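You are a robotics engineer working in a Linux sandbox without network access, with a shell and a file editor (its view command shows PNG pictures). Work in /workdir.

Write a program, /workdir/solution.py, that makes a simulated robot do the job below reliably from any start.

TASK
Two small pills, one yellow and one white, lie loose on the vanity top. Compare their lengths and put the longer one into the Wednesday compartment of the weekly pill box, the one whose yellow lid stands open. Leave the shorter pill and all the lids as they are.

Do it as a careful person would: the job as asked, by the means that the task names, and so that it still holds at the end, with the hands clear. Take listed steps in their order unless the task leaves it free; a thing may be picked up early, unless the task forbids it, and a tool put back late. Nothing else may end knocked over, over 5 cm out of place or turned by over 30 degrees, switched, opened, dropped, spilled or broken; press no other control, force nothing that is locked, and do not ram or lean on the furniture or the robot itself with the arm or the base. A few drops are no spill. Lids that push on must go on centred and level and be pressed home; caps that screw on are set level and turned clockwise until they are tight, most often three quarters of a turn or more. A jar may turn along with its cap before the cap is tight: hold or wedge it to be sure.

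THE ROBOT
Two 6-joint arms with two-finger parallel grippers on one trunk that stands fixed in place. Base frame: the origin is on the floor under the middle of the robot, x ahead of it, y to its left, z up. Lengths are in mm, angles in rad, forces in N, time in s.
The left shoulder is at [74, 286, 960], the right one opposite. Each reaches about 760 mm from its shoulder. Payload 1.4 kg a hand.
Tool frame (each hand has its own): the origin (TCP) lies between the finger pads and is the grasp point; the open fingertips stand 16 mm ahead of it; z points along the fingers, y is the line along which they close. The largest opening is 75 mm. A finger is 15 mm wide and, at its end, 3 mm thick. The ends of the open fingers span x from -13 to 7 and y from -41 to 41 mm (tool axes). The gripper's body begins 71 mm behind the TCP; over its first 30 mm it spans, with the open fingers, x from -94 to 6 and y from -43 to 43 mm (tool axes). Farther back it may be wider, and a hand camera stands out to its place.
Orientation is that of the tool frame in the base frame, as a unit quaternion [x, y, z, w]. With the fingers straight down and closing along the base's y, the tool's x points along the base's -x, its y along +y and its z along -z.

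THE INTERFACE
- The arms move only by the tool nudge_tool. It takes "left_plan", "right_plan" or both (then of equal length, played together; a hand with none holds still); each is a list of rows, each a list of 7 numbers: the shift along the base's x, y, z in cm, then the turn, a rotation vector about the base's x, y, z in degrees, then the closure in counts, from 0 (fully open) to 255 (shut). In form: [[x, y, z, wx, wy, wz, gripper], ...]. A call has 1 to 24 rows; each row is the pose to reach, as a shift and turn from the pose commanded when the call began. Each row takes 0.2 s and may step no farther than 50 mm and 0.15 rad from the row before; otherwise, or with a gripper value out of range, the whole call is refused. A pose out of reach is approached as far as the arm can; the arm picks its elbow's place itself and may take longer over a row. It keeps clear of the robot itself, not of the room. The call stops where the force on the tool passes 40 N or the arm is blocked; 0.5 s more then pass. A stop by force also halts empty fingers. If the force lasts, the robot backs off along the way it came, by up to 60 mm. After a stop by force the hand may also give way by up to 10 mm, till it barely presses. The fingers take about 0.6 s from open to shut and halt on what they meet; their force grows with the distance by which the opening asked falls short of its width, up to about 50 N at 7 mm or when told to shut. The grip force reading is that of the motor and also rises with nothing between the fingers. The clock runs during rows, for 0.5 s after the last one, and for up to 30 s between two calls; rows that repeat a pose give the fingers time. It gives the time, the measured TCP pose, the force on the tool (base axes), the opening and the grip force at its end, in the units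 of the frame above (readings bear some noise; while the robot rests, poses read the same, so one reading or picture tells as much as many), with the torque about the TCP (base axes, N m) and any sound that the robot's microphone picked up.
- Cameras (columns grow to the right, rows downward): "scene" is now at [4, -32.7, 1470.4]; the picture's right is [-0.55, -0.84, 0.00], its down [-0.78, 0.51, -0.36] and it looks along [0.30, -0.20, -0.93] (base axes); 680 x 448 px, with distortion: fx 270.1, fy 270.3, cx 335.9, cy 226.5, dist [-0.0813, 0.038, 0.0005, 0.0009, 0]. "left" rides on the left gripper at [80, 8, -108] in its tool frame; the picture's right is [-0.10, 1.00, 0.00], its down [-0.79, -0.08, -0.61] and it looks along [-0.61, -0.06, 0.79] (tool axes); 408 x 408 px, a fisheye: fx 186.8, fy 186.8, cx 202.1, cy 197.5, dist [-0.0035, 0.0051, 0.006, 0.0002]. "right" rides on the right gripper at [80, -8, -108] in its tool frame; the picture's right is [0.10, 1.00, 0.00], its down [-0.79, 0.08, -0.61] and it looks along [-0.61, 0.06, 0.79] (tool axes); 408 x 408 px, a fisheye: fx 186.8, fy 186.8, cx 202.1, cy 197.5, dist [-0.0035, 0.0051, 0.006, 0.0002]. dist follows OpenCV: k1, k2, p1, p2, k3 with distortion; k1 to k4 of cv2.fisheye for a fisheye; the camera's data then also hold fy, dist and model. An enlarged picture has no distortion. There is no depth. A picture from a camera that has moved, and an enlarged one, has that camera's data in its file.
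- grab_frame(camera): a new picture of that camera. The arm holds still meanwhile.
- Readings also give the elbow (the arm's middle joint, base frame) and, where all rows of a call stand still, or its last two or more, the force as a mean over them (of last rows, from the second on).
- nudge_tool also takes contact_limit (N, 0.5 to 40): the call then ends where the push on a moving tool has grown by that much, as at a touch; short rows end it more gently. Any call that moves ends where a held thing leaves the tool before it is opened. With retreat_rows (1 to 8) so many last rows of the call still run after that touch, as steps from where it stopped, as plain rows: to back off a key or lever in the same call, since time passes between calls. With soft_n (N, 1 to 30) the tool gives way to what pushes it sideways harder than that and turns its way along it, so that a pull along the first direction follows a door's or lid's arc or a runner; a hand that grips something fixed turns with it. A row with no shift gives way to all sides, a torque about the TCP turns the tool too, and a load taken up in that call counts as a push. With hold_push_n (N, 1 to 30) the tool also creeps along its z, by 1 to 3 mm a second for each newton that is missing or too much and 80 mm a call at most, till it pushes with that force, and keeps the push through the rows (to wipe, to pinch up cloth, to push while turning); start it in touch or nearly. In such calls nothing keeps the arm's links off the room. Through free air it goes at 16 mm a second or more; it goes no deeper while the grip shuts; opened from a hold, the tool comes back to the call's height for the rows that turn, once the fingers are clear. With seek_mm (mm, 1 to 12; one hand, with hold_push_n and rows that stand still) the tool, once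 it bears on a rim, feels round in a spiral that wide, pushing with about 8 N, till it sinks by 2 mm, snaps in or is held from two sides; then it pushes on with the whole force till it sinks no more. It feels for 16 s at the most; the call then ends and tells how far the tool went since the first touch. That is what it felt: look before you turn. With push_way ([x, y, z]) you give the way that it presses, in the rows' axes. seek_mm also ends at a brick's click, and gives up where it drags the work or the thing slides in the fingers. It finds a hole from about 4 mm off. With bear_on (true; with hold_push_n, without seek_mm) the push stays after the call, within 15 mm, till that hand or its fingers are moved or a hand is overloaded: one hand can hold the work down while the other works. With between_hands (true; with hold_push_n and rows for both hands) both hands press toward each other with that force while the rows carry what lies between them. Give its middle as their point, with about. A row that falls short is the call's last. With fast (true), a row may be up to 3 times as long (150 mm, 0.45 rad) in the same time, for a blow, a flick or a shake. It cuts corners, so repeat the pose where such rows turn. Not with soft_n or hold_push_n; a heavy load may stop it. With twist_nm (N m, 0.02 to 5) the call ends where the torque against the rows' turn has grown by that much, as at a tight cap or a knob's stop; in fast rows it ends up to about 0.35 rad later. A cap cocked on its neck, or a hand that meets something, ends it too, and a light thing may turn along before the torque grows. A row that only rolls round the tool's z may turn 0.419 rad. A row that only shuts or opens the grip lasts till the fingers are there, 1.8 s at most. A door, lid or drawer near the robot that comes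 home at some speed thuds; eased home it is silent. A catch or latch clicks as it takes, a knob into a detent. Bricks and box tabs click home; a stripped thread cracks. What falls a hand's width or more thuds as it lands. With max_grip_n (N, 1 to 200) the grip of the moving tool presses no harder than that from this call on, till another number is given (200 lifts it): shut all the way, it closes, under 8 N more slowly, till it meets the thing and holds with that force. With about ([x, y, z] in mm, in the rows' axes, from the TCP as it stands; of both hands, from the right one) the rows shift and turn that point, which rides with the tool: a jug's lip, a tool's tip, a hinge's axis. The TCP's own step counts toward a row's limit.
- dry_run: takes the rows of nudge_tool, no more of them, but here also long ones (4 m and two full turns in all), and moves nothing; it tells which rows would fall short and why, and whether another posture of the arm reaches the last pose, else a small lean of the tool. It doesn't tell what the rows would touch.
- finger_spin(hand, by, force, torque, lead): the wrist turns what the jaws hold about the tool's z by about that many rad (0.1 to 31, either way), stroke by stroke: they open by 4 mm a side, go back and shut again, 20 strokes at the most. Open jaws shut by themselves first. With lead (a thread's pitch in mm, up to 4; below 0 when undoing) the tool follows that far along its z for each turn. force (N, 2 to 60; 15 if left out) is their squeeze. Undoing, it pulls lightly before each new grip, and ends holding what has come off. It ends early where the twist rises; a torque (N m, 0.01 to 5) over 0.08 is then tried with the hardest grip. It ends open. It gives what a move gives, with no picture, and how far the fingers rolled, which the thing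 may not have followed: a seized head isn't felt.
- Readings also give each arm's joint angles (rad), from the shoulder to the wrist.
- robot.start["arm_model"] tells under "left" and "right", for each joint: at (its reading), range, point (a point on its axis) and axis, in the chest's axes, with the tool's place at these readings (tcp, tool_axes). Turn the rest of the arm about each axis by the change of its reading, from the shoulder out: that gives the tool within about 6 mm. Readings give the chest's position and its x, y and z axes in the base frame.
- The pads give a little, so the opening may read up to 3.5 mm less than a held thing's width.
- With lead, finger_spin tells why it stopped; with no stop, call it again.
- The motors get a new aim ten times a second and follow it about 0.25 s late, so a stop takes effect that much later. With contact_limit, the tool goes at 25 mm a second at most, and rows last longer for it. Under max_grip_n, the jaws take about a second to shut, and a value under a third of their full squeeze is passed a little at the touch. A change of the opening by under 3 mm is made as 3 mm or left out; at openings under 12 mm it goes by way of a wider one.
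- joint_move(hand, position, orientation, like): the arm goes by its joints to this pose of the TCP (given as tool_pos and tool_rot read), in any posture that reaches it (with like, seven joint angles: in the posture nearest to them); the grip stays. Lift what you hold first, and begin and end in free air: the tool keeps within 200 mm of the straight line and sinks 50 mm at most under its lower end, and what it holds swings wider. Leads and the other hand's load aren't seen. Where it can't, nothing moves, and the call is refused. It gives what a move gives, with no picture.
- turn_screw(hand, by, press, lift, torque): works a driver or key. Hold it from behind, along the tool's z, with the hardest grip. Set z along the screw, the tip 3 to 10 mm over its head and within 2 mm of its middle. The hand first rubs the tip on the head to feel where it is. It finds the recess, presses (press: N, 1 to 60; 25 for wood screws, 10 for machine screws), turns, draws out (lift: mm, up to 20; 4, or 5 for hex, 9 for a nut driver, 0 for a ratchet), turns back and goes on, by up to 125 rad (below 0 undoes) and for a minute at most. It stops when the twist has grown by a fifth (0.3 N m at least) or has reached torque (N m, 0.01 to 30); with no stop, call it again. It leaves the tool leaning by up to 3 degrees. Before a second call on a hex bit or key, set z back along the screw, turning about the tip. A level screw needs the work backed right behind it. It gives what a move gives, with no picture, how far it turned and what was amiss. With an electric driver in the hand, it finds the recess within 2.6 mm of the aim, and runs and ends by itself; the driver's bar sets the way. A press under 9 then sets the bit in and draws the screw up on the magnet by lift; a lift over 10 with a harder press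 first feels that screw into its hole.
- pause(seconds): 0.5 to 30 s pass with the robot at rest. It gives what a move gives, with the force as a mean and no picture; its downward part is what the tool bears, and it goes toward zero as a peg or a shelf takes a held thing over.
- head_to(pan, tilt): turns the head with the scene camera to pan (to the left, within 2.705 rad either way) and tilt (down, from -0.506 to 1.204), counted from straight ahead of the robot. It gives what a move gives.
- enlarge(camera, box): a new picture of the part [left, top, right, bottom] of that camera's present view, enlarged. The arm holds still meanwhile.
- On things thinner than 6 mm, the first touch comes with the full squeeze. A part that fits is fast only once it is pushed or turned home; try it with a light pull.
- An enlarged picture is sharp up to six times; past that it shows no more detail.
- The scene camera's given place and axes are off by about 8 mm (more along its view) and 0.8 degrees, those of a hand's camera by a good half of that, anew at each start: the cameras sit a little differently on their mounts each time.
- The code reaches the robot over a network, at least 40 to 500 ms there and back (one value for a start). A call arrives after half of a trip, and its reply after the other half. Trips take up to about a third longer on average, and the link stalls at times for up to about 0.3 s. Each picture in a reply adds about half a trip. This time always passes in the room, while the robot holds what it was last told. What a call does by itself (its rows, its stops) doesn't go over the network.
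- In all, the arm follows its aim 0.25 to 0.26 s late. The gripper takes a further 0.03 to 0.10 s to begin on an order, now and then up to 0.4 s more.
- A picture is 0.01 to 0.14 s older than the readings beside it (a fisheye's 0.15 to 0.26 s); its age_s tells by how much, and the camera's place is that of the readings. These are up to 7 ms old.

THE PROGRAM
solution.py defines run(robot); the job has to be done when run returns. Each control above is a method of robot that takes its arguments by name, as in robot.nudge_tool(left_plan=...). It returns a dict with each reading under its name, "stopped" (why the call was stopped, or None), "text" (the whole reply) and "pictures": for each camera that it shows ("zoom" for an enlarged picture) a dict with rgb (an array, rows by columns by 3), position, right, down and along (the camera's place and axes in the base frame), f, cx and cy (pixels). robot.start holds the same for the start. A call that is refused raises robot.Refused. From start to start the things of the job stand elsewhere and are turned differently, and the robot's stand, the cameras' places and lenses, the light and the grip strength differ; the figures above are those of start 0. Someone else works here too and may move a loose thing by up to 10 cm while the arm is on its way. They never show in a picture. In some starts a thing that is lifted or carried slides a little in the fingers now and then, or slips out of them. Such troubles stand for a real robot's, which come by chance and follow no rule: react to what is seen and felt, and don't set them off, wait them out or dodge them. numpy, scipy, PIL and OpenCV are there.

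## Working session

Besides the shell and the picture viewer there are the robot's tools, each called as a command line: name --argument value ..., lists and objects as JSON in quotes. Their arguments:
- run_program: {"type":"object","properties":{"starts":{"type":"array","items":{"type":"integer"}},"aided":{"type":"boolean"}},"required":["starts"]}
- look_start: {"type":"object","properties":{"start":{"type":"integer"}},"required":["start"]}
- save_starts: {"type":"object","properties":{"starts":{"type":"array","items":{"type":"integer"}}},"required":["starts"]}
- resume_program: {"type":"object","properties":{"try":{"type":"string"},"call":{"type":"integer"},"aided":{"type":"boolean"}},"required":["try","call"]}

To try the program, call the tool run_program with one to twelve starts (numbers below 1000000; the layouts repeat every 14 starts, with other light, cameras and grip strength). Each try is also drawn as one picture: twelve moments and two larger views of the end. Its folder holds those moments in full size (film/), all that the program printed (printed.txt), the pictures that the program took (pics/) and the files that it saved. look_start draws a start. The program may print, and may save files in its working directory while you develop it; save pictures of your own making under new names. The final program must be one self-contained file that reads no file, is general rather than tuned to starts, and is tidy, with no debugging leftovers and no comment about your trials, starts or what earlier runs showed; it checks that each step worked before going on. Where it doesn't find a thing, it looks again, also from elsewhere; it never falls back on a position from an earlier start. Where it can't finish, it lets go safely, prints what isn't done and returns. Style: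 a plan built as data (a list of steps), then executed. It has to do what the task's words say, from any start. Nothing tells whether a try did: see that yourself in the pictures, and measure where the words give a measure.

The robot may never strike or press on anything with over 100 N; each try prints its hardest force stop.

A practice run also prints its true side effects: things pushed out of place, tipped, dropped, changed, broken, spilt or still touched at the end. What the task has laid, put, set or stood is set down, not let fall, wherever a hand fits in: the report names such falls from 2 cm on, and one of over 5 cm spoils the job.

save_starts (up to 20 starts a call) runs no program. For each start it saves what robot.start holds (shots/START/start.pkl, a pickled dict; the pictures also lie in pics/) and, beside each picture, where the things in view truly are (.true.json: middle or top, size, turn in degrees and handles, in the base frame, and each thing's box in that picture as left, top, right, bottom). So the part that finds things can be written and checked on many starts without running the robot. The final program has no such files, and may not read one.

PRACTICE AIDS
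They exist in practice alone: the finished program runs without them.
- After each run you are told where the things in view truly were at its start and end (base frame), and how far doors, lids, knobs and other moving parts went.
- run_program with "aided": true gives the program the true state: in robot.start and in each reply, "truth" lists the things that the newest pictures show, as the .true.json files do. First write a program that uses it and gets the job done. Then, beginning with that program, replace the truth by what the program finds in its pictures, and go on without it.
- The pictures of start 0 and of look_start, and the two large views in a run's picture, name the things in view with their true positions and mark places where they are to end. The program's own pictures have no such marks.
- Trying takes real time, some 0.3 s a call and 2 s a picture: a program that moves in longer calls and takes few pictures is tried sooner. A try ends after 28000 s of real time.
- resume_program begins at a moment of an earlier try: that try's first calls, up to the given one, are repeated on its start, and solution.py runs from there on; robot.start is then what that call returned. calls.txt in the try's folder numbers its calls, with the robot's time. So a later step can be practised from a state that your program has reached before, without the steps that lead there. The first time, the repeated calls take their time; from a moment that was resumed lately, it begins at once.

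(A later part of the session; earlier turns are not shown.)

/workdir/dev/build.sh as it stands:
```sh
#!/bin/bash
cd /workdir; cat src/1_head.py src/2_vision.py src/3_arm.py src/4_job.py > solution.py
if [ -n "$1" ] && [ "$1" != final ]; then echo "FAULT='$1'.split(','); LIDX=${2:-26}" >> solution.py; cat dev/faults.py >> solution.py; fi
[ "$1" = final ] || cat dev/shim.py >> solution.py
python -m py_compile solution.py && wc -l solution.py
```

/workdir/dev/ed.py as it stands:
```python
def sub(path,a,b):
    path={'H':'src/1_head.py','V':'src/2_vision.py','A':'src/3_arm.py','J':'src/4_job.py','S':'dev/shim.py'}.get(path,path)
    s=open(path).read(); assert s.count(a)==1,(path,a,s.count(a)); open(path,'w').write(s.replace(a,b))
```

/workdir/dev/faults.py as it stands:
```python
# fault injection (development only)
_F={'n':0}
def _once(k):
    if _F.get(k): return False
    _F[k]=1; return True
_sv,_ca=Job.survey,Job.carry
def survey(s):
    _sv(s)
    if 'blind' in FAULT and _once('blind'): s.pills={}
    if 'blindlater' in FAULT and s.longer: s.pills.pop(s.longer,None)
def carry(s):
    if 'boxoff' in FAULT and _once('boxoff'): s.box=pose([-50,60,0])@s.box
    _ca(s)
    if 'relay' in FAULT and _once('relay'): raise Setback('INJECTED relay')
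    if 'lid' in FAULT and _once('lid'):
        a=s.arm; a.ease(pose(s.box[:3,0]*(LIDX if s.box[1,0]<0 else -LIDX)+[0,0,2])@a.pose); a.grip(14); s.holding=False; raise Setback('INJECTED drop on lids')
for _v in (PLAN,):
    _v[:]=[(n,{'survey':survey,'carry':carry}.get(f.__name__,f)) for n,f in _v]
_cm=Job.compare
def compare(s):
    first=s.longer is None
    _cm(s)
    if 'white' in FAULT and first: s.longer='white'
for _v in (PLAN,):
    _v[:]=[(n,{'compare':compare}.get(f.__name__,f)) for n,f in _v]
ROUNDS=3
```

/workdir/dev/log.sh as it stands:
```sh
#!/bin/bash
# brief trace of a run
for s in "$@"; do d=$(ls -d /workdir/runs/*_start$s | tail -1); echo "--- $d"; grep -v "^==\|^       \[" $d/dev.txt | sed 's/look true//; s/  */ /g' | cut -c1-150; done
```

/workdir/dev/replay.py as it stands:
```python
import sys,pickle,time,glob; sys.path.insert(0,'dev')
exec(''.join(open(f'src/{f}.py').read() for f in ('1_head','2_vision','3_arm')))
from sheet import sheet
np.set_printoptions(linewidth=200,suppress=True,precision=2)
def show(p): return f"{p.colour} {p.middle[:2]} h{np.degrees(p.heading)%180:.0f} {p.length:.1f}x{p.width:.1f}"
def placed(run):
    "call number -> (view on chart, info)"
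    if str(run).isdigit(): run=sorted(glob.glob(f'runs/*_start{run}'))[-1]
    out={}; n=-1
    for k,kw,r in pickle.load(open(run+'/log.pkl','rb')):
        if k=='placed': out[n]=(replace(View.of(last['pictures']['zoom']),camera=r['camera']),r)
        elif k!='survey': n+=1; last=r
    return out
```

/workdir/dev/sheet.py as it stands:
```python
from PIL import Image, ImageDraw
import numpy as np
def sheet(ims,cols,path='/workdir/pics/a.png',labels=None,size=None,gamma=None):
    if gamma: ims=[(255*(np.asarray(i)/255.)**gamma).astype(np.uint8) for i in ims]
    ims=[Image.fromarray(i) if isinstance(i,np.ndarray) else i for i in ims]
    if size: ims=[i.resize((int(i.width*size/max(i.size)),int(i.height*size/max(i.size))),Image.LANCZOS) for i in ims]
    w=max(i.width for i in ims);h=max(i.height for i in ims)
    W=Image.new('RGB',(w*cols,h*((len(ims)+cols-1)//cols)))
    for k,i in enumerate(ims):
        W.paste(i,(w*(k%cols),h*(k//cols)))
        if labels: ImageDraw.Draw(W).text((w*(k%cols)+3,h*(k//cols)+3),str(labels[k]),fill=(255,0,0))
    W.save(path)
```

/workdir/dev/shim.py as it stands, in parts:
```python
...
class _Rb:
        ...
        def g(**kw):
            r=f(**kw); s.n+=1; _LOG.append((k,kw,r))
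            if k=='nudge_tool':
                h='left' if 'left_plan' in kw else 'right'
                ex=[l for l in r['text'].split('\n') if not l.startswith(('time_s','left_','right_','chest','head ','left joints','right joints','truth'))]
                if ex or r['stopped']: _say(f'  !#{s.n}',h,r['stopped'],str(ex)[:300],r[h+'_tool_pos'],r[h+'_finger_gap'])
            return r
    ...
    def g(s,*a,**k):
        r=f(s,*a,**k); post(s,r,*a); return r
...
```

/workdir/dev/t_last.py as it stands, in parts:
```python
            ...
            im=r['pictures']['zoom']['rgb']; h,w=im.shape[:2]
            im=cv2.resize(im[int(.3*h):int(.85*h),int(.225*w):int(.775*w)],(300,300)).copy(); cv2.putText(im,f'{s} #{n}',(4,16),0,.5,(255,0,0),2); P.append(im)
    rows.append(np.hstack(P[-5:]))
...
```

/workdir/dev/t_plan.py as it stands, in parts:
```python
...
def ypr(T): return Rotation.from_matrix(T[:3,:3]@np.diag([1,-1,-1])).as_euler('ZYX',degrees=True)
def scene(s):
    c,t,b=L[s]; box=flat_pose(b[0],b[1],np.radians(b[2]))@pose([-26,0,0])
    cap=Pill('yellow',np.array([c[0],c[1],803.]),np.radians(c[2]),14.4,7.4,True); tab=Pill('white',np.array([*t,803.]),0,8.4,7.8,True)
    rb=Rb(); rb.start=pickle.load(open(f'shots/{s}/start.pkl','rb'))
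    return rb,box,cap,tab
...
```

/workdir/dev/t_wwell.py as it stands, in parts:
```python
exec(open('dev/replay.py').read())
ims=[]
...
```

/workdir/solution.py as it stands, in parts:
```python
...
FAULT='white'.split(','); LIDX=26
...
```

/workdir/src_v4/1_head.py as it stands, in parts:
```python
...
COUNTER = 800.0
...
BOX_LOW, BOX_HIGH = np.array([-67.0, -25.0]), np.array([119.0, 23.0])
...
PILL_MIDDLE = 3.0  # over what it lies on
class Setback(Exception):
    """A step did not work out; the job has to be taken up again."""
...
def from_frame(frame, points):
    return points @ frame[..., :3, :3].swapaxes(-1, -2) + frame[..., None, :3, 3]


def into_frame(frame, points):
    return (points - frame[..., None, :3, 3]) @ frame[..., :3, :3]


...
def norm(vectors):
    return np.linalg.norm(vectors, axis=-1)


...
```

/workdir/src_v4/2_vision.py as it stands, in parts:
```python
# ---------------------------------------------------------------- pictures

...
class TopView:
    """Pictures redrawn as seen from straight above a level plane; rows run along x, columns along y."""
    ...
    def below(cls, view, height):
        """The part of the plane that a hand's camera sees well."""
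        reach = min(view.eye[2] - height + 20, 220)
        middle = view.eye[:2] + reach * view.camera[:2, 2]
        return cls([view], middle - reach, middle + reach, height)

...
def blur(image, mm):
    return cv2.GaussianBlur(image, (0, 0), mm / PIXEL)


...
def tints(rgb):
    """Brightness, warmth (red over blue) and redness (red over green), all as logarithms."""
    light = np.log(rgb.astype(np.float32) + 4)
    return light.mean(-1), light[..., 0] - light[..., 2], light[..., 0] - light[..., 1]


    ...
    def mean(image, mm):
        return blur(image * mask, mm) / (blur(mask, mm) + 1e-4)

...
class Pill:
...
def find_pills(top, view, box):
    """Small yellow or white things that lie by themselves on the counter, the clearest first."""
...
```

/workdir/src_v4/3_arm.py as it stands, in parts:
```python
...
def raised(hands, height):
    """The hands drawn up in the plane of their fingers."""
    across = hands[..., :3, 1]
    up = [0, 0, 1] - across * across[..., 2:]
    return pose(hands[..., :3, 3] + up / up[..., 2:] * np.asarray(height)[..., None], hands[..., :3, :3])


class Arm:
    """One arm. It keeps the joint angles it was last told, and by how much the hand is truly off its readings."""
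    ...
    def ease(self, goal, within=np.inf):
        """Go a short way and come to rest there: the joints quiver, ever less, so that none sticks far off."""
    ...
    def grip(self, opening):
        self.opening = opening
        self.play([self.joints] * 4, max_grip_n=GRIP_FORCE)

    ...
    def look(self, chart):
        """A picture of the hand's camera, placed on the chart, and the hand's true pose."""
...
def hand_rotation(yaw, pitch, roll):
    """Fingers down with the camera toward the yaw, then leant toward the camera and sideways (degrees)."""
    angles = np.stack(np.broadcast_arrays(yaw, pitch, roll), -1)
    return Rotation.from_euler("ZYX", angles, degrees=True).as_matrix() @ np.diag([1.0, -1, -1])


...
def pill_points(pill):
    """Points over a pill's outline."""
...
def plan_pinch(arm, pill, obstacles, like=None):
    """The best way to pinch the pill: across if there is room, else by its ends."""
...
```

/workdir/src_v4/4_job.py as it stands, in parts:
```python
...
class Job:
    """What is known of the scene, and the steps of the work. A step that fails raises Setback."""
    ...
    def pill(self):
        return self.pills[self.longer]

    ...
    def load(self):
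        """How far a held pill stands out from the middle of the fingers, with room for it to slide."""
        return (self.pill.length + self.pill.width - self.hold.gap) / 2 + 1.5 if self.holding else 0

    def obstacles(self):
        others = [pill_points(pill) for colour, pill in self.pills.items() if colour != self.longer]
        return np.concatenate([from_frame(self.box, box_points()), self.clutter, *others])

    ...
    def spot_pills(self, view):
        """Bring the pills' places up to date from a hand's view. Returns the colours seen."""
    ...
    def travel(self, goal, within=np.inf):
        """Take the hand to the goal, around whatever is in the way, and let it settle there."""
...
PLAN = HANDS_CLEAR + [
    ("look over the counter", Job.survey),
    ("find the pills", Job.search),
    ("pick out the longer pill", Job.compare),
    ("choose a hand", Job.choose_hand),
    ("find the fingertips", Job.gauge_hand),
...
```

View /workdir/pics/wwell.png

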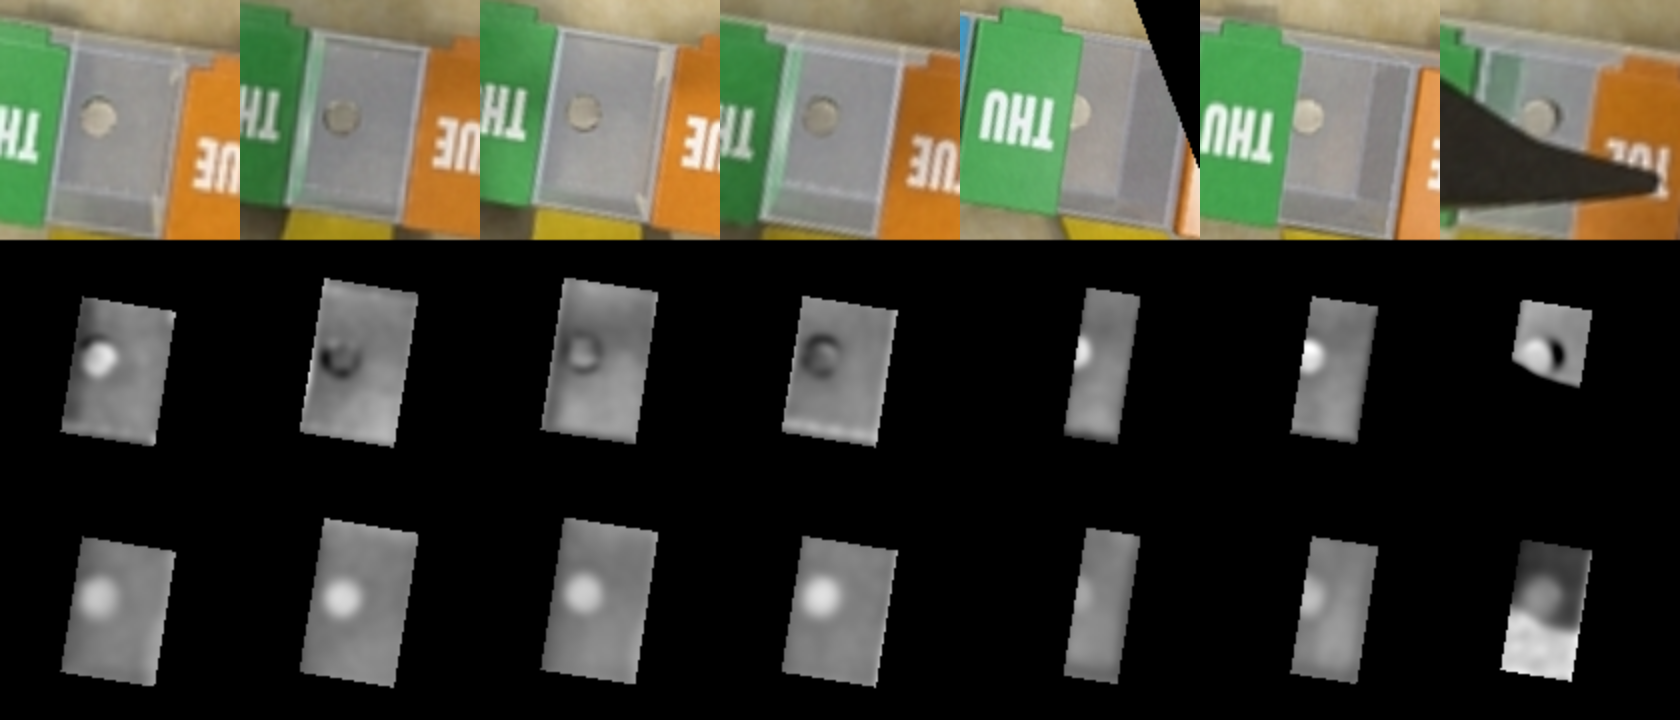

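```bash
cd /workdir && python - <<'E'
import sys; sys.path.insert(0,'dev')
from ed import sub
sub('V','''        alike = (saturation < 0.25) & (value > 1.25 * np.median(value[inside]))
''','''        warm = blur(tints(top.rgb)[1], 1)
        alike = (warm > np.median(warm[inside]) + 0.07) & (saturation < 0.25) & (value > 0.9 * np.median(value[inside]))
''')
sub('V','''    whole: bool  # no part of it may be hidden
''','''    whole: bool  # no part of it may be hidden

    def seen_as(self, sighting):
        """This pill where it has been seen again; a round one shows no heading."""
        heading = sighting.heading if self.length > 1.3 * self.width else self.heading
        return replace(self, middle=sighting.middle, heading=heading)
''')
sub('J','[replace(known, middle=pill.middle, heading=pill.heading) for pill, known in pairs','[known.seen_as(pill) for pill, known in pairs')
sub('A','''FULL_GAP, GRIP_FORCE =''','''EYE = np.array([79, 0, -124])  # the hand's camera, from the fingertips
FULL_GAP, GRIP_FORCE =''')
sub('A','rotation @ [79, 0, -124]','rotation @ EYE')
sub('A','''def box_points():''','''def hides(points, pill, hands):
    """For each hand, whether the points come between its camera and the pill."""
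    eyes = from_frame(hands, EYE[None])
    rays = points - eyes
    shadows = eyes + rays * (pill.middle[2] - eyes[..., 2:]) / np.minimum(rays[..., 2:], -1)
    return (norm(shadows - pill.middle) < pill.length / 2 + 2).any(-1)


def box_points():''')
sub('A','''- 0.5 * abs(offset) * (1 + pitch / 15))
''','''- 0.5 * abs(offset) * (1 + pitch / 15)
              - 7 * hides(near, pill, raised(hands, 14)))
''')
sub('A','"""The best way to pinch the pill: across if there is room, else by its ends."""','"""The best way to pinch the pill with it in sight: across if there is room, else by its ends."""')
E
awk 'length>120' src/*.py; cat dev/t_plan.py
```

```text
import sys,pickle,time; sys.path.insert(0,'dev')
exec(''.join(open(f'src/{f}.py').read() for f in ('1_head','2_vision','3_arm')))
np.set_printoptions(linewidth=200,suppress=True,precision=1)
L={0:((366,-163,13),(464,-177),(479,-59,-46)),1:((416,-119,-170),(455,-81),(460,10,33)),2:((403,-159,-49),(410,-116),(467,-30,0)),3:((464,-136,57),(466,-123),(532,-190,-99)),4:((378,-198,152),(382,-186),(455,-81,78)),5:((585,-71,-162),(463,-127),(516,-4,1)),6:((434,-161,-24),(399,-120),(481,23,73)),7:((498,227,59),(490,-10),(589,-7,115)),8:((387,-9,33),(411,-96),(481,-115,-98)),9:((462,-87,144),(449,-111),(473,7,176)),10:((303,-100,-134),(398,-97),(386,-49,179)),11:((303,-163,-66),(409,-153),(491,-106,105)),12:((426,-137,-158),(441,-85),(444,20,-92)),13:((407,57,-45),(470,-65),(508,30,-97))}
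class Rb: pass
def ypr(T): return Rotation.from_matrix(T[:3,:3]@np.diag([1,-1,-1])).as_euler('ZYX',degrees=True)
def scene(s):
    c,t,b=L[s]; box=flat_pose(b[0],b[1],np.radians(b[2]))@pose([-26,0,0])
    cap=Pill('yellow',np.array([c[0],c[1],803.]),np.radians(c[2]),14.4,7.4,True); tab=Pill('white',np.array([*t,803.]),0,8.4,7.8,True)
    rb=Rb(); rb.start=pickle.load(open(f'shots/{s}/start.pkl','rb'))
    return rb,box,cap,tab
if __name__=='__main__':
  for s in L:
    rb,box,cap,tab=scene(s)
    obs=np.r_[from_frame(box,box_points()),pill_points(tab)]
    for h in ('right','left'):
        arm=Arm(rb,h); t0=time.time()
        g=plan_pinch(arm,cap,obs); t1=time.time()
        if g is None: print(s,h,'no pinch'); continue
        r=plan_release(arm,box,g.gap-1.3,8 if g.gap<10 else 4); t2=time.time()
        loc=r and np.linalg.inv(box)@r.pose
        print(s,h,'pinch %.1f'%g.score,ypr(g.pose)-[L[s][0][2],0,0],g.pose[:3,3]-cap.middle,'open %.1f clr %.1f'%(g.opening,clearance(g.pose[None],g.opening,obs)[0]),'| rel',r and ('%.1f'%r.score,ypr(loc),loc[:3,3],'%.1f'%clearance(loc[None],r.opening,box_points(),8)[0]),'t %.1f %.1f'%(t1-t0,t2-t1))
```

```bash
cd /workdir && python - <<'E'
import sys; sys.path.insert(0,'dev')
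from ed import sub
sub('A','''    """For each hand, whether the points come between its camera and the pill."""
    eyes = from_frame(hands, EYE[None])
    rays = points - eyes
    shadows = eyes + rays * (pill.middle[2] - eyes[..., 2:]) / np.minimum(rays[..., 2:], -1)
    return (norm(shadows - pill.middle) < pill.length / 2 + 2).any(-1)
''','''    """For each hand, whether the taller of the points come between its camera and the pill."""
    eyes = from_frame(hands, EYE[None])
    rays = points[points[:, 2] > pill.middle[2] + 2 * PILL_MIDDLE] - eyes
    shadows = eyes + rays * (pill.middle[2] - eyes[..., 2:]) / np.minimum(rays[..., 2:], -1)
    return (norm(into_frame(pill.pose, shadows)[..., :2] / [pill.length / 2 + 2, pill.width / 2 + 2]) < 1).any(-1)
''')
sub('A','''    turn = Rotation.from_euler("z", pill.heading).as_matrix()
    return from_frame(pose(pill.middle, turn), np.r_''','''    return from_frame(pill.pose, np.r_''')
sub('V','''
    def seen_as(self''','''
    @property
    def pose(self):
        return pose(self.middle, Rotation.from_euler("z", self.heading).as_matrix())

    def seen_as(self''')
E
cat > dev/t_hide.py <<'E'
import sys; sys.path.insert(0,'dev')
from t_plan import *
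old={}; exec(''.join(open(f'src_v4/{f}.py').read() for f in ('1_head','2_vision','3_arm')),old)
rng=np.random.default_rng(0)
print('as laid out')
for s in L:
    rb,box,cap,tab=scene(s); cap=replace(cap,length=15.3,width=8.2); obs=np.r_[from_frame(box,box_points()),pill_points(tab)]
    arm=Arm(rb,'left' if s==7 else 'right'); a=old['plan_pinch'](arm,cap,obs); t=time.time(); b=plan_pinch(arm,cap,obs); t=time.time()-t
    print(s,'same' if np.allclose(a.pose,b.pose) else ('DIFF',ypr(a.pose),ypr(b.pose)),'%.1f %.1f'%(a.score,b.score),'t%.2f'%t)
n=none=ho=hn=0
for i in range(400):
    s=rng.integers(14); rb,box,cap,tab=scene(s)
    p=rng.uniform([-100,-60],[150,70]); d=np.maximum(np.maximum(BOX_LOW-p,p-BOX_HIGH),0); hd=rng.uniform(0,np.pi)
    if norm(d)<8: continue
    cap=Pill('yellow',from_frame(box,np.r_[p,3][None])[0],hd,15.3,8.2,True); obs=from_frame(box,box_points())
    if cap.middle[0]>620: continue
    arms=[Arm(rb,h) for h in ('right','left')]
    best=lambda f:max([g for g in (f(a,cap,obs) for a in arms) if g],key=lambda g:g.score,default=None)
    a,b=best(old['plan_pinch']),best(plan_pinch); n+=1
    if a is None: none+=1; print('none',s,p,np.degrees(hd)); continue
    x,y=(hides(obs,cap,raised(g.pose[None],14))[0] for g in (a,b)); ho+=x; hn+=y
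    if y: print('still hidden',s,p,'%.1f'%b.score)
print(n,'near box; no pinch',none,'hidden old',ho,'new',hn)
E
time python dev/t_hide.py
```

```text
as laid out
0 same 15.2 15.2 t0.10
1 same 15.2 15.2 t0.12
2 same 15.2 15.2 t0.08
3 same 7.1 7.1 t0.12
4 same 2.8 2.8 t0.07
5 same 12.6 12.6 t0.12
6 same 15.2 15.2 t0.08
7 same 15.2 15.2 t0.03
8 same 15.0 15.0 t0.11
9 same 15.0 15.0 t0.10
10 same 13.4 13.4 t0.10
11 same 15.2 15.2 t0.04
12 same 15.2 15.2 t0.08
13 same 13.9 13.9 t0.11
still hidden 6 [  1.1 -34.2] -1.1
none 8 [ 3.8 47.9] 1.7918209453125522
still hidden 0 [-20.1 -35.6] -0.4
none 0 [26.9 42.7] 16.694185594208534
none 6 [ 44.7 -34.4] 145.46461532644227
none 10 [-61.   32.5] 151.93997428302765
none 7 [ 7.  49.6] 14.63826443525225
still hidden 10 [-78.8  15.6] 1.0
still hidden 4 [ 87.5 -38.7] -1.3
none 3 [-39.5  35.2] 94.71024549029187
still hidden 13 [-44.4  38.3] 1.5
none 7 [105.6 -37.5] 153.26746463333737
still hidden 11 [ 19.  -40.6] 6.2
still hidden 11 [ 24.8 -34.2] -3.1
none 11 [-1.2 42.7] 83.6986140315859
still hidden 8 [-38.2  40.4] -6.3
none 12 [-18.5  35.5] 152.12575457247627
still hidden 6 [-19.4 -39.9] 5.2
none 8 [-27.5  45.9] 16.144779998949577
none 4 [ 48.1 -33.1] 109.81971177911561
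none 13 [ 1.4 53. ] 78.8949068939053
none 5 [-5.6 32.7] 127.68654519223273
still hidden 2 [135.2  11.6] -6.6
none 1 [-3.1 45.8] 49.88524554578569
still hidden 12 [66.7 34.3] -3.3
none 7 [ 8.3 49.9] 47.78867345967207
none 11 [29.7 36.7] 48.271683743938695
none 3 [-8.5 51.7] 84.29104470854637
none 3 [-14.8  47.2] 81.77382495716218
none 9 [13.1 42.7] 165.76608134353484
none 6 [ 9.5 48.5] 58.28103758149847
still hidden 4 [ 20.2 -34.5] -3.5
still hidden 2 [-19.7  49.6] 3.4
none 13 [-6.8 54.8] 60.15168462580299
none 3 [-2.8 35.3] 168.65692227993503
still hidden 12 [85.7 42.7] 7.3
237 near box; no pinch 22 hidden old 58 new 14
real	1m53.855s
user	1m50.021s
sys	0m3.518s
```

```bash
cd /workdir && python - <<'E'
import sys; sys.path.insert(0,'dev')
from ed import sub
sub('J','''                unseen = 0 if self.longer in self.spot_pills(self.look()[0]) else unseen + 1
''','''                seen = self.longer in self.spot_pills(self.look()[0])
                unseen = 0 if seen or hides(self.obstacles(), self.pill, arm.pose) else unseen + 1
''')
E
python - <<'E'
import sys; sys.path.insert(0,'/workdir/dev')
from t_plan import *
rb,box,cap,tab=scene(12); obs=from_frame(box,box_points())
for yaw in (90,0,-90): print(hides(obs,tab,pose(tab.middle+[0,0,14],hand_rotation(yaw,0,0))))
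print(hides(obs[:0],tab,pose(tab.middle+[0,0,14],hand_rotation([0,90],0,0))))
E
dev/build.sh white
```

```text
True
False
False
[False False]
1289 solution.py
```

run_program --starts '[0,3,8,12]'

```text
start 0: the program ran to its end; ended at 172 s after 75 calls; force stops 0; side effects: tablet tipped; tablet was pushed out of place; picture: runs/038_start0/film.png
truly, at the start (base frame, mm): Wednesday well top [461.0, -40.0, 802.0], turned -46.0 degrees; Monday lid middle [424.0, -4.0, 824.0], turned to -0.0 degrees (shut 0.0, open 125.0); Tuesday lid middle [442.0, -22.0, 824.0], turned to -0.0 degrees (shut 0.0, open 125.0); Wednesday lid middle [485.0, -18.0, 842.0], turned to 120.0 degrees (shut 0.0, open 125.0); Thursday lid middle [479.0, -60.0, 824.0], turned to -0.0 degrees (shut 0.0, open 125.0); pill box middle [479.0, -59.0, 811.0], turned -46.0 degrees; Friday lid middle [497.0, -78.0, 824.0], turned to -0.0 degrees (shut 0.0, open 125.0); Saturday lid middle [515.0, -97.0, 824.0], turned to -0.0 degrees (shut 0.0, open 125.0); Sunday lid middle [533.0, -116.0, 824.0], turned to -0.0 degrees (shut 0.0, open 125.0); nail brush middle [672.0, -361.0, 817.0], turned -86.0 degrees
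truly, at the end (base frame, mm): fish oil capsule middle [366.0, -163.0, 803.0], turned 13.0 degrees; Wednesday well top [461.0, -40.0, 802.0], turned -46.0 degrees
truly, parts that move: Monday lid turns from 0 (shut) to 125 (open) degrees: -0 at the start, -0 to -0 on the way, -0 at the end; Tuesday lid turns from 0 (shut) to 125 (open) degrees: -0 at the start, -0 to -0 on the way, -0 at the end; Wednesday lid turns from 0 (shut) to 125 (open) degrees: 120 at the start, 120 to 120 on the way, 120 at the end; Thursday lid turns from 0 (shut) to 125 (open) degrees: -0 at the start, -0 to -0 on the way, -0 at the end; Friday lid turns from 0 (shut) to 125 (open) degrees: -0 at the start, -0 to -0 on the way, -0 at the end; Saturday lid turns from 0 (shut) to 125 (open) degrees: -0 at the start, -0 to -0 on the way, -0 at the end; Sunday lid turns from 0 (shut) to 125 (open) degrees: -0 at the start, -0 to -0 on the way, -0 at the end; dental drawer slides from 0 (shut) to 380 (open) mm: 0 at the start, 0 to 0 on the way, 0 at the end
the white pill is 8 mm long, the yellow pill is 15 mm long
could not see that it is there: the pill is not to be seen in the well
done: the white pill is in the Wednesday well

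start 3: the program ran to its end; ended at 139 s after 57 calls; force stops 0; side effects: tablet tipped; tablet was pushed out of place; picture: runs/038_start3/film.png
truly, at the start (base frame, mm): Wednesday well top [536.0, -164.0, 802.0], turned -99.0 degrees; Sunday lid middle [520.0, -266.0, 824.0], turned to -0.0 degrees (shut 0.0, open 125.0); Saturday lid middle [523.0, -241.0, 824.0], turned to -0.0 degrees (shut 0.0, open 125.0); Friday lid middle [527.0, -215.0, 824.0], turned to -0.0 degrees (shut 0.0, open 125.0); Thursday lid middle [531.0, -189.0, 824.0], turned to -0.0 degrees (shut 0.0, open 125.0); pill box middle [532.0, -190.0, 811.0], turned -99.0 degrees; Tuesday lid middle [539.0, -138.0, 824.0], turned to -0.0 degrees (shut 0.0, open 125.0); Wednesday lid middle [568.0, -169.0, 842.0], turned to 120.0 degrees (shut 0.0, open 125.0); Monday lid middle [543.0, -112.0, 824.0], turned to -0.0 degrees (shut 0.0, open 125.0); nail brush middle [678.0, -304.0, 817.0], turned -85.0 degrees
truly, at the end (base frame, mm): fish oil capsule middle [464.0, -137.0, 803.0], turned 56.0 degrees; Wednesday well top [536.0, -164.0, 802.0], turned -99.0 degrees; Sunday lid middle [520.0, -266.0, 824.0], turned to -0.0 degrees (shut 0.0, open 125.0); Saturday lid middle [523.0, -241.0, 824.0], turned to -0.0 degrees (shut 0.0, open 125.0); Friday lid middle [527.0, -215.0, 824.0], turned to -0.0 degrees (shut 0.0, open 125.0); Thursday lid middle [531.0, -189.0, 824.0], turned to -0.0 degrees (shut 0.0, open 125.0); pill box middle [532.0, -189.0, 811.0], turned -99.0 degrees; vitamin tablet middle [537.0, -170.0, 806.0], turned 135.0 degrees
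truly, parts that move: Sunday lid turns from 0 (shut) to 125 (open) degrees: -0 at the start, -0 to -0 on the way, -0 at the end; Saturday lid turns from 0 (shut) to 125 (open) degrees: -0 at the start, -0 to -0 on the way, -0 at the end; Friday lid turns from 0 (shut) to 125 (open) degrees: -0 at the start, -0 to -0 on the way, -0 at the end; Thursday lid turns from 0 (shut) to 125 (open) degrees: -0 at the start, -0 to -0 on the way, -0 at the end; Tuesday lid turns from 0 (shut) to 125 (open) degrees: -0 at the start, -0 to -0 on the way, -0 at the end; Wednesday lid turns from 0 (shut) to 125 (open) degrees: 120 at the start, 120 to 120 on the way, 120 at the end; Monday lid turns from 0 (shut) to 125 (open) degrees: -0 at the start, -0 to -0 on the way, -0 at the end; dental drawer slides from 0 (shut) to 380 (open) mm: 0 at the start, 0 to 0 on the way, 0 at the end
the white pill is 8 mm long, the yellow pill is 15 mm long
done: the white pill is in the Wednesday well

start 8: the program ran to its end; ended at 135 s after 60 calls; force stops 0; side effects: tablet tipped; tablet was pushed out of place; picture: runs/038_start8/film.png
truly, at the start (base frame, mm): fish oil capsule middle [387.0, -9.0, 803.0], turned 33.0 degrees; Wednesday well top [485.0, -89.0, 802.0], turned -98.0 degrees; Sunday lid middle [469.0, -192.0, 824.0], turned to -0.0 degrees (shut 0.0, open 125.0); Saturday lid middle [473.0, -166.0, 824.0], turned to -0.0 degrees (shut 0.0, open 125.0); Friday lid middle [476.0, -140.0, 824.0], turned to -0.0 degrees (shut 0.0, open 125.0); Thursday lid middle [480.0, -115.0, 824.0], turned to -0.0 degrees (shut 0.0, open 125.0); pill box middle [481.0, -115.0, 811.0], turned -98.0 degrees; Tuesday lid middle [487.0, -63.0, 824.0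], turned to -0.0 degrees (shut 0.0, open 125.0); Wednesday lid middle [517.0, -94.0, 842.0], turned to 120.0 degrees (shut 0.0, open 125.0); Monday lid middle [491.0, -37.0, 824.0], turned to -0.0 degrees (shut 0.0, open 125.0); nail brush middle [640.0, -253.0, 817.0], turned -79.0 degrees; sponge middle [626.0, -3.0, 816.0]; toothbrush middle [685.0, -165.0, 808.0], turned 8.0 degrees; toothbrush middle [683.0, -125.0, 808.0], turned -5.0 degrees
truly, at the end (base frame, mm): fish oil capsule middle [387.0, -9.0, 803.0], turned 33.0 degrees; Wednesday well top [485.0, -89.0, 802.0], turned -98.0 degrees; Sunday lid middle [469.0, -192.0, 824.0], turned to -0.0 degrees (shut 0.0, open 125.0); Saturday lid middle [473.0, -166.0, 824.0], turned to -0.0 degrees (shut 0.0, open 125.0); Friday lid middle [476.0, -140.0, 824.0], turned to -0.0 degrees (shut 0.0, open 125.0); Thursday lid middle [480.0, -115.0, 824.0], turned to -0.0 degrees (shut 0.0, open 125.0); pill box middle [481.0, -115.0, 811.0], turned -98.0 degrees
truly, parts that move: Sunday lid turns from 0 (shut) to 125 (open) degrees: -0 at the start, -0 to -0 on the way, -0 at the end; Saturday lid turns from 0 (shut) to 125 (open) degrees: -0 at the start, -0 to -0 on the way, -0 at the end; Friday lid turns from 0 (shut) to 125 (open) degrees: -0 at the start, -0 to -0 on the way, -0 at the end; Thursday lid turns from 0 (shut) to 125 (open) degrees: -0 at the start, -0 to -0 on the way, -0 at the end; Tuesday lid turns from 0 (shut) to 125 (open) degrees: -0 at the start, -0 to -0 on the way, -0 at the end; Wednesday lid turns from 0 (shut) to 125 (open) degrees: 120 at the start, 120 to 120 on the way, 120 at the end; Monday lid turns from 0 (shut) to 125 (open) degrees: -0 at the start, -0 to -0 on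 the way, -0 at the end; dental drawer slides from 0 (shut) to 380 (open) mm: 0 at the start, 0 to 0 on the way, 0 at the end
the white pill is 8 mm long, the yellow pill is 15 mm long
done: the white pill is in the Wednesday well

start 12: the program ran to its end; ended at 220 s after 92 calls; force stops 0; side effects: none; picture: runs/038_start12/film.png
truly, at the start (base frame, mm): Wednesday well top [445.0, 46.0, 802.0], turned -92.0 degrees; Tuesday lid middle [445.0, 72.0, 824.0], turned to -0.0 degrees (shut 0.0, open 125.0); Monday lid middle [446.0, 98.0, 824.0], turned to -0.0 degrees (shut 0.0, open 125.0); Thursday lid middle [443.0, 20.0, 824.0], turned to -0.0 degrees (shut 0.0, open 125.0); Friday lid middle [443.0, -6.0, 824.0], turned to -0.0 degrees (shut 0.0, open 125.0); Wednesday lid middle [478.0, 45.0, 842.0], turned to 120.0 degrees (shut 0.0, open 125.0); pill box middle [444.0, 20.0, 811.0], turned -92.0 degrees; Sunday lid middle [441.0, -58.0, 824.0], turned to -0.0 degrees (shut 0.0, open 125.0); Saturday lid middle [442.0, -32.0, 824.0], turned to -0.0 degrees (shut 0.0, open 125.0); sponge middle [652.0, 17.0, 816.0]; nail brush middle [677.0, -231.0, 817.0], turned -76.0 degrees
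truly, at the end (base frame, mm): fish oil capsule middle [426.0, -137.0, 803.0], turned -158.0 degrees; Wednesday well top [445.0, 46.0, 802.0], turned -92.0 degrees; Monday lid middle [446.0, 98.0, 824.0], turned to -0.0 degrees (shut 0.0, open 125.0); vitamin tablet middle [441.0, -85.0, 802.0], turned -84.0 degrees; Sunday lid middle [441.0, -58.0, 824.0], turned to -0.0 degrees (shut 0.0, open 125.0); Tuesday lid middle [445.0, 72.0, 824.0], turned to -0.0 degrees (shut 0.0, open 125.0)
truly, parts that move: Tuesday lid turns from 0 (shut) to 125 (open) degrees: -0 at the start, -0 to -0 on the way, -0 at the end; Monday lid turns from 0 (shut) to 125 (open) degrees: -0 at the start, -0 to -0 on the way, -0 at the end; Thursday lid turns from 0 (shut) to 125 (open) degrees: -0 at the start, -0 to -0 on the way, -0 at the end; Friday lid turns from 0 (shut) to 125 (open) degrees: -0 at the start, -0 to -0 on the way, -0 at the end; Wednesday lid turns from 0 (shut) to 125 (open) degrees: 120 at the start, 120 to 120 on the way, 120 at the end; Sunday lid turns from 0 (shut) to 125 (open) degrees: -0 at the start, -0 to -0 on the way, -0 at the end; Saturday lid turns from 0 (shut) to 125 (open) degrees: -0 at the start, -0 to -0 on the way, -0 at the end; dental drawer slides from 0 (shut) to 380 (open) mm: 0 at the start, 0 to 0 on the way, 0 at the end
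the white pill is 8 mm long, the yellow pill is 15 mm long
could not reach for the pill: the pill is no longer where it was
could not reach for the pill: the pill is no longer where it was
could not reach for the pill: the pill is no longer where it was
not done: the longer pill has not been seen in the Wednesday well
```

```bash
cd /workdir && dev/log.sh 12 | head -24; python - <<'E'
import sys,pickle,glob,numpy as np,cv2
rows=[]
for s in (12,0,8):
    L=pickle.load(open(f'runs/038_start{s}/log.pkl','rb')); n=0; P=[]
    for k,kw,r in L[1:]:
        if k in('placed','survey'): continue
        n+=1
        if k=='enlarge' and kw['camera']!='scene':
            im=r['pictures']['zoom']['rgb']; h,w=im.shape[:2]
            im=cv2.resize(im[int(.3*h):int(.8*h),int(.25*w):int(.75*w)],(300,300)).copy(); cv2.putText(im,f'{s} #{n}',(4,16),0,.5,(255,0,0),2); P.append(im)
    rows+= P[3:9] if s==12 else P[-3:]
cv2.imwrite('pics/white.png',np.vstack([np.hstack(rows[:6]),np.hstack(rows[6:])])[...,::-1])
E
```

```text
--- /workdir/runs/038_start12
 box [444.8 38.9] -92.1 ['w [440.3 -92.2 803. ] h80 8.4x7.6', 'y [ 425.6 -143.8 803. ] h22 15.3x8.2'] head [-1.4 -0.1 2.2]
 right hold [440.2 -88.6 803.9] [-87.6 40. 0. ] in box [ 4.5 40. -0. ] gap 7.6 open 15.7 score 7.6
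 tips [-2.4 0.9 -3. ]
 #26 grip 15.7 -> 15.8 0.2
 #27 [439.3 -98.1 886.5] miss [-0.5 -9.5 -1.6] 1.2 vs [-45.9 1.2 -69.4] gap 15.8 box [444.2 41.4] -92.1
 #31 [439.8 -88.3 835.9] miss [-0.3 -0.1 0.7] 0.2 vs [-20.2 0.4 -24.8] gap 15.8 box -
 #33 [440.2 -88.4 835.5] miss [0.1 0.1 0.4] 0.2 vs [-19.9 0.1 -24.6] gap 15.8 box -
 #35 [438.7 -88.3 835.3] miss [-0.1 0.4 -0.1] 0.3 vs [-19.6 1.5 -24.6] gap 15.8 box -
 #37 [439.8 -88.4 834.8] miss [-0.2 -0.3 -0.2] 0.1 vs [-19.4 0.4 -24.1] gap 15.8 box -
 SETBACK the pill is no longer where it was
 box [445.9 38.8] -92.1 ['w [441.5 -92.4 803. ] h80 8.4x7.6', 'y [ 426.9 -143.9 803. ] h21 15.3x8.2'] head [-1.4 -0.1 2.2]
 right hold [441.3 -88.8 803.9] [-87.6 40. 0. ] in box [ 4.5 40. -0. ] gap 7.6 open 15.7 score 7.7
 #54 [442.1 -88.9 886.5] miss [ 1.2 0.1 -0.7] 0.3 vs [-53.1 -0.8 -63.4] gap 15.8 box [445.1 41.3] -91.8
 #57 [442.3 -88.5 836.6] miss [ 0.6 -0.6 0.9] 0.5 vs [-20.8 -0.7 -25.3] gap 15.8 box -
 #59 [439.5 -89.2 833.9] miss [-0.4 0.2 -0.1] 0.5 vs [-18.2 2. -23.9] gap 15.8 box -
 #61 [441.4 -89.5 834.3] miss [ 0.6 -0.6 -0. ] 0.4 vs [-18.5 0.1 -24.3] gap 15.8 box -
 #63 [439.3 -87.9 833.9] miss [-0.9 1.4 -0.1] 0.4 vs [-19.2 2.3 -23.1] gap 15.8 box -
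 SETBACK the pill is no longer where it was
 box [443.8 39.1] -92.2 ['w [439.4 -92. 803. ] h80 8.4x7.6', 'y [ 424.6 -143.4 803. ] h21 15.3x8.2'] head [-1.2 -0.1 1.9]
 right hold [439.2 -88.3 803.9] [-87.6 40. 0. ] in box [ 4.6 40. -0. ] gap 7.6 open 15.7 score 7.6
 #80 [437.9 -88.9 887.7] miss [-1.6 0. -0.6] 0.2 vs [-53.5 1.3 -64.5] gap 15.8 box [443.1 41.7] -91.9
 #83 [437.7 -88.7 835.2] miss [-0.5 -0.3 0.5] 0.2 vs [-19.1 1.3 -24.9] gap 15.8 box -
 #85 [438.9 -88.7 835.1] miss [0.1 0.1 0.2] 0.3 vs [-19.2 0. -24.7] gap 15.8 box -
```

View /workdir/pics/white.png

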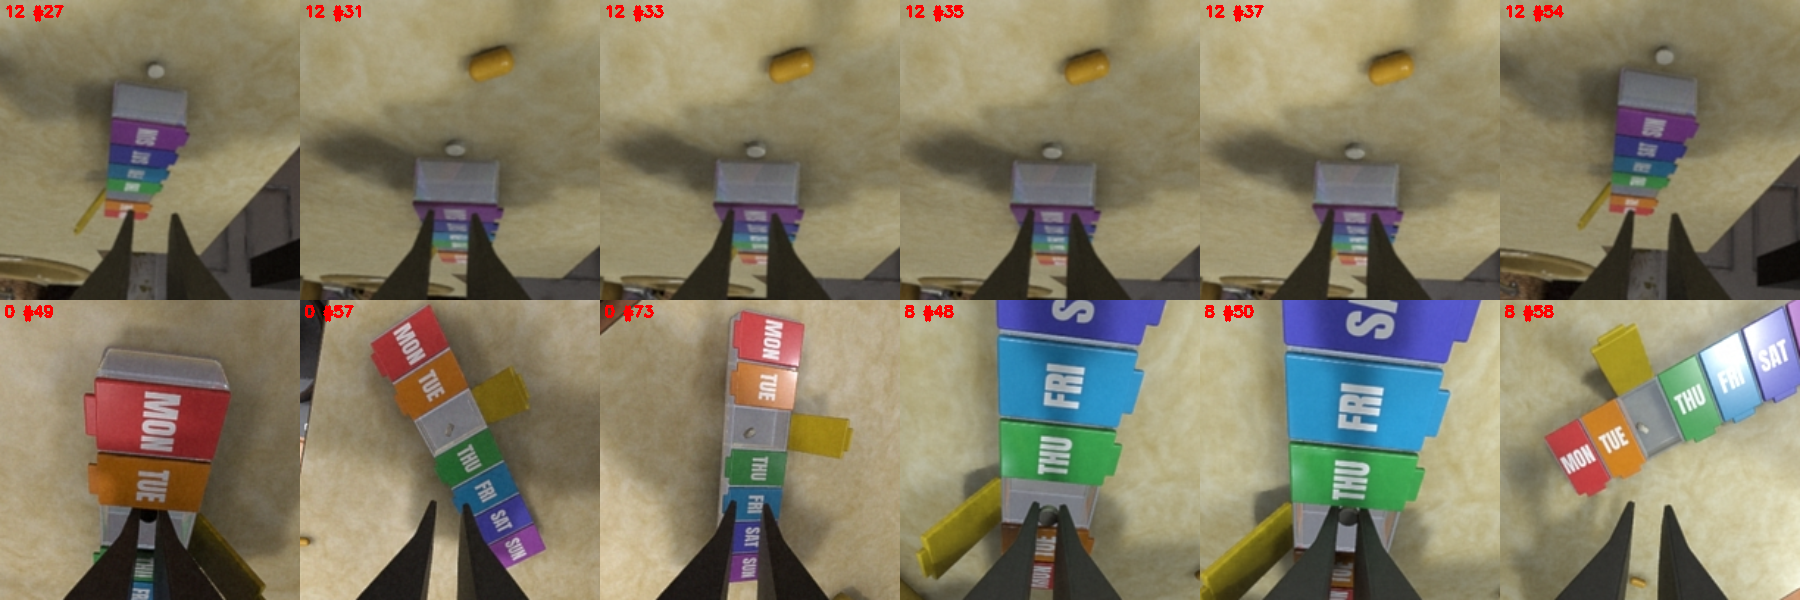

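```bash
cd /workdir && cat > dev/t_slant.py <<'E'
s=open('dev/replay.py').read()
s=s.replace("for f in ('1_head','2_vision','3_arm')))","for f in ('1_head','2_vision','3_arm')).replace('            if fits and vivid','            print(\"     \",show(pill),\"fits\",fits,\"vivid %.2f alone %.2f gb %.3f slant %.2f\"%(vivid,alone,green_or_blue[near][wide_ring].mean(),norm((pill.middle-top.eye)[:2])/(top.eye-pill.middle)[2]))\\n            if fits and vivid'))")
exec(s)
P=placed(sys.argv[1])
for n,(v,i) in list(P.items())[:int(sys.argv[2])]:
    print(n); find_pills(TopView.below(v,COUNTER+PILL_MIDDLE),v,i['box'])
E
python dev/t_slant.py 12 7
```

```text
27
      yellow [327.59 -59.26] h68 8.6x0.5 fits False vivid 1.53 alone 0.43 gb 0.000 slant 1.75
      yellow [329.7  -76.35] h92 22.9x0.5 fits False vivid 1.46 alone 0.46 gb 0.000 slant 1.63
      yellow [ 332.37 -101.41] h75 9.6x0.5 fits False vivid 1.41 alone 0.39 gb 0.000 slant 1.47
      yellow [ 425.41 -143.46] h22 14.6x9.1 fits True vivid 2.75 alone 1.00 gb 0.000 slant 0.79
      white [439.73 -91.43] h19 8.7x5.8 fits True vivid 2.73 alone 1.00 gb 0.000 slant 1.17
31
      yellow [ 425.53 -143.47] h29 14.9x10.2 fits True vivid 2.80 alone 1.00 gb 0.000 slant 1.16
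      white [440.07 -91.41] h179 8.5x0.5 fits False vivid 2.66 alone 1.00 gb 0.000 slant 1.90
33
      yellow [ 425.5  -143.52] h28 14.9x10.1 fits True vivid 2.77 alone 1.00 gb 0.000 slant 1.17
      white [439.75 -91.31] h0 8.4x0.5 fits False vivid 2.40 alone 1.00 gb 0.000 slant 1.90
35
      yellow [ 425.49 -143.5 ] h28 14.9x10.1 fits True vivid 2.79 alone 1.00 gb 0.000 slant 1.17
      white [439.89 -91.45] h180 8.3x0.5 fits False vivid 2.79 alone 1.00 gb 0.000 slant 1.90
37
      yellow [ 425.5  -143.49] h27 14.9x10.0 fits True vivid 2.75 alone 1.00 gb 0.000 slant 1.18
      white [439.94 -91.09] h179 8.5x0.5 fits False vivid 2.76 alone 1.00 gb 0.000 slant 1.92
54
      yellow [331.96 -85.63] h81 11.8x0.5 fits False vivid 1.45 alone 0.41 gb 0.000 slant 1.53
      yellow [ 426.69 -143.65] h22 14.5x9.0 fits True vivid 2.77 alone 1.00 gb 0.000 slant 0.73
      white [ 426.38 -168.34] h8 6.8x4.2 fits False vivid 1.16 alone 1.00 gb 0.000 slant 0.54
      white [441.07 -91.69] h17 9.0x6.1 fits True vivid 2.63 alone 1.00 gb 0.000 slant 1.12
57
      yellow [ 426.69 -143.63] h27 14.9x10.1 fits True vivid 2.75 alone 1.00 gb 0.000 slant 1.16
      white [441.32 -91.49] h179 8.3x0.5 fits False vivid 2.71 alone 1.00 gb 0.000 slant 1.89
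```

```bash
cd /workdir && cat > dev/t_slant2.py <<'E'
exec(open('dev/replay.py').read())
import os
from multiprocessing import Pool
def one(run):
    out=[]
    try: P=placed(run)
    except Exception as e: return out
    for n,(v,i) in list(P.items())[:5]:
        if i['hold'] is None or i['true'][2,3]<810: continue
        for p in find_pills(TopView.below(v,COUNTER+PILL_MIDDLE),v,i['box']):
            if p.colour=='yellow' and norm(p.middle-i['hold'][:3,3])<12:
                out.append((norm((p.middle-v.eye)[:2])/(v.eye-p.middle)[2],p.length,p.width))
    return out
runs=[r for r in sorted(glob.glob('runs/0[23]*')) if os.path.exists(r+'/log.pkl')]
with Pool(8) as p: D=np.array(sum(p.map(one,runs),[]))
for a in np.arange(0,2.4,.2):
    d=D[(D[:,0]>=a)&(D[:,0]<a+.2)]
    if len(d): print('%.1f'%a,len(d),np.percentile(d[:,1],[0,50,100]),np.percentile(d[:,2],[0,50,100]))
E
time python dev/t_slant2.py
```

```text
0.2 28 [13.89 14.62 16.77] [ 7.5   7.86 10.59]
0.4 122 [ 9.98 14.98 17.1 ] [ 6.71  7.81 10.5 ]
0.6 46 [13.85 15.29 16.19] [7.37 7.8  8.66]
0.8 17 [14.44 15.35 16.54] [7.07 7.46 9.23]
1.0 6 [14.2  15.8  16.78] [7.45 7.77 9.45]
1.2 2 [16.76 16.87 16.97] [7.09 7.13 7.17]
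real	0m29.463s
user	0m53.820s
sys	0m3.401s
```

```bash
cd /workdir && python - <<'E'
import sys; sys.path.insert(0,'dev')
from ed import sub
sub('J','''unseen = 0 if seen or hides(self.obstacles(), self.pill, arm.pose) else unseen + 1''','''unseen = unseen + 1 if self.ought_to_see_pill() and not seen else 0''')
sub('J','''    def feels_pill(self):''','''    def ought_to_see_pill(self):
        """Whether the hand's camera has a free line to the pill, at not too flat an angle."""
        line = from_frame(self.arm.pose, EYE[None])[0] - self.pill.middle
        return norm(line[:2]) < 1.3 * line[2] and not hides(self.obstacles(), self.pill, self.arm.pose)

    def feels_pill(self):''')
E
cat >> dev/faults.py <<'E'
# lay the pill down at an awkward place by the box, then let the program take it from there
_ld=Job.lay_down
NEAR={0:(132,0,0),1:(60,-39,90),2:(50,-33,0),8:(-30,-38,60),11:(-80,0,0),13:(80,38,90),6:(0,-40,90),9:(130,0,90)}
def lay_down(s):
    if not('near' in FAULT and s.holding and _once('near')): return _ld(s)
    x,y,h=NEAR[min(NEAR,key=lambda k:norm(np.array(WELLS[k][:2])-s.box[:2,3])+abs((WELLS[k][2]-np.degrees(np.arctan2(s.box[1,0],s.box[0,0]))+180)%360-180)*3)]
    a=s.arm; p=replace(s.pill,middle=from_frame(s.box,np.array([[x,y,3.]]))[0],heading=np.arctan2(s.box[1,0],s.box[0,0])+np.radians(h))
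    s.hold=plan_pinch(a,p,s.obstacles()); print('INJECTED lay at',x,y,h,s.hold.gap)
    s.travel(raised(s.hold.pose,30)); s.look(); a.ease(raised(s.hold.pose,28),1.5); s.look(); a.ease(s.hold.pose,2); a.grip(a.gap+5); s.holding=False
    a.ease(raised(s.hold.pose,30))
WELLS={0:(461,-40,-46),1:(438,-4,33),2:(441,-30,0),8:(485,-89,-98),11:(498,-131,105),13:(511,56,-97),6:(473,-2,73),9:(499,5,176)}
def carry2(s):
    if 'near' in FAULT and _once('near0'): raise Setback('INJECTED')
    carry(s)
for _v in (PLAN,):
    _v[:]=[(n,{'lay_down':lay_down,'carry':carry2}.get(f.__name__,f)) for n,f in _v]
if 'near' in FAULT: ROUNDS=4
E
awk 'length>120' src/*.py; dev/build.sh near
```

```text
1311 solution.py
```

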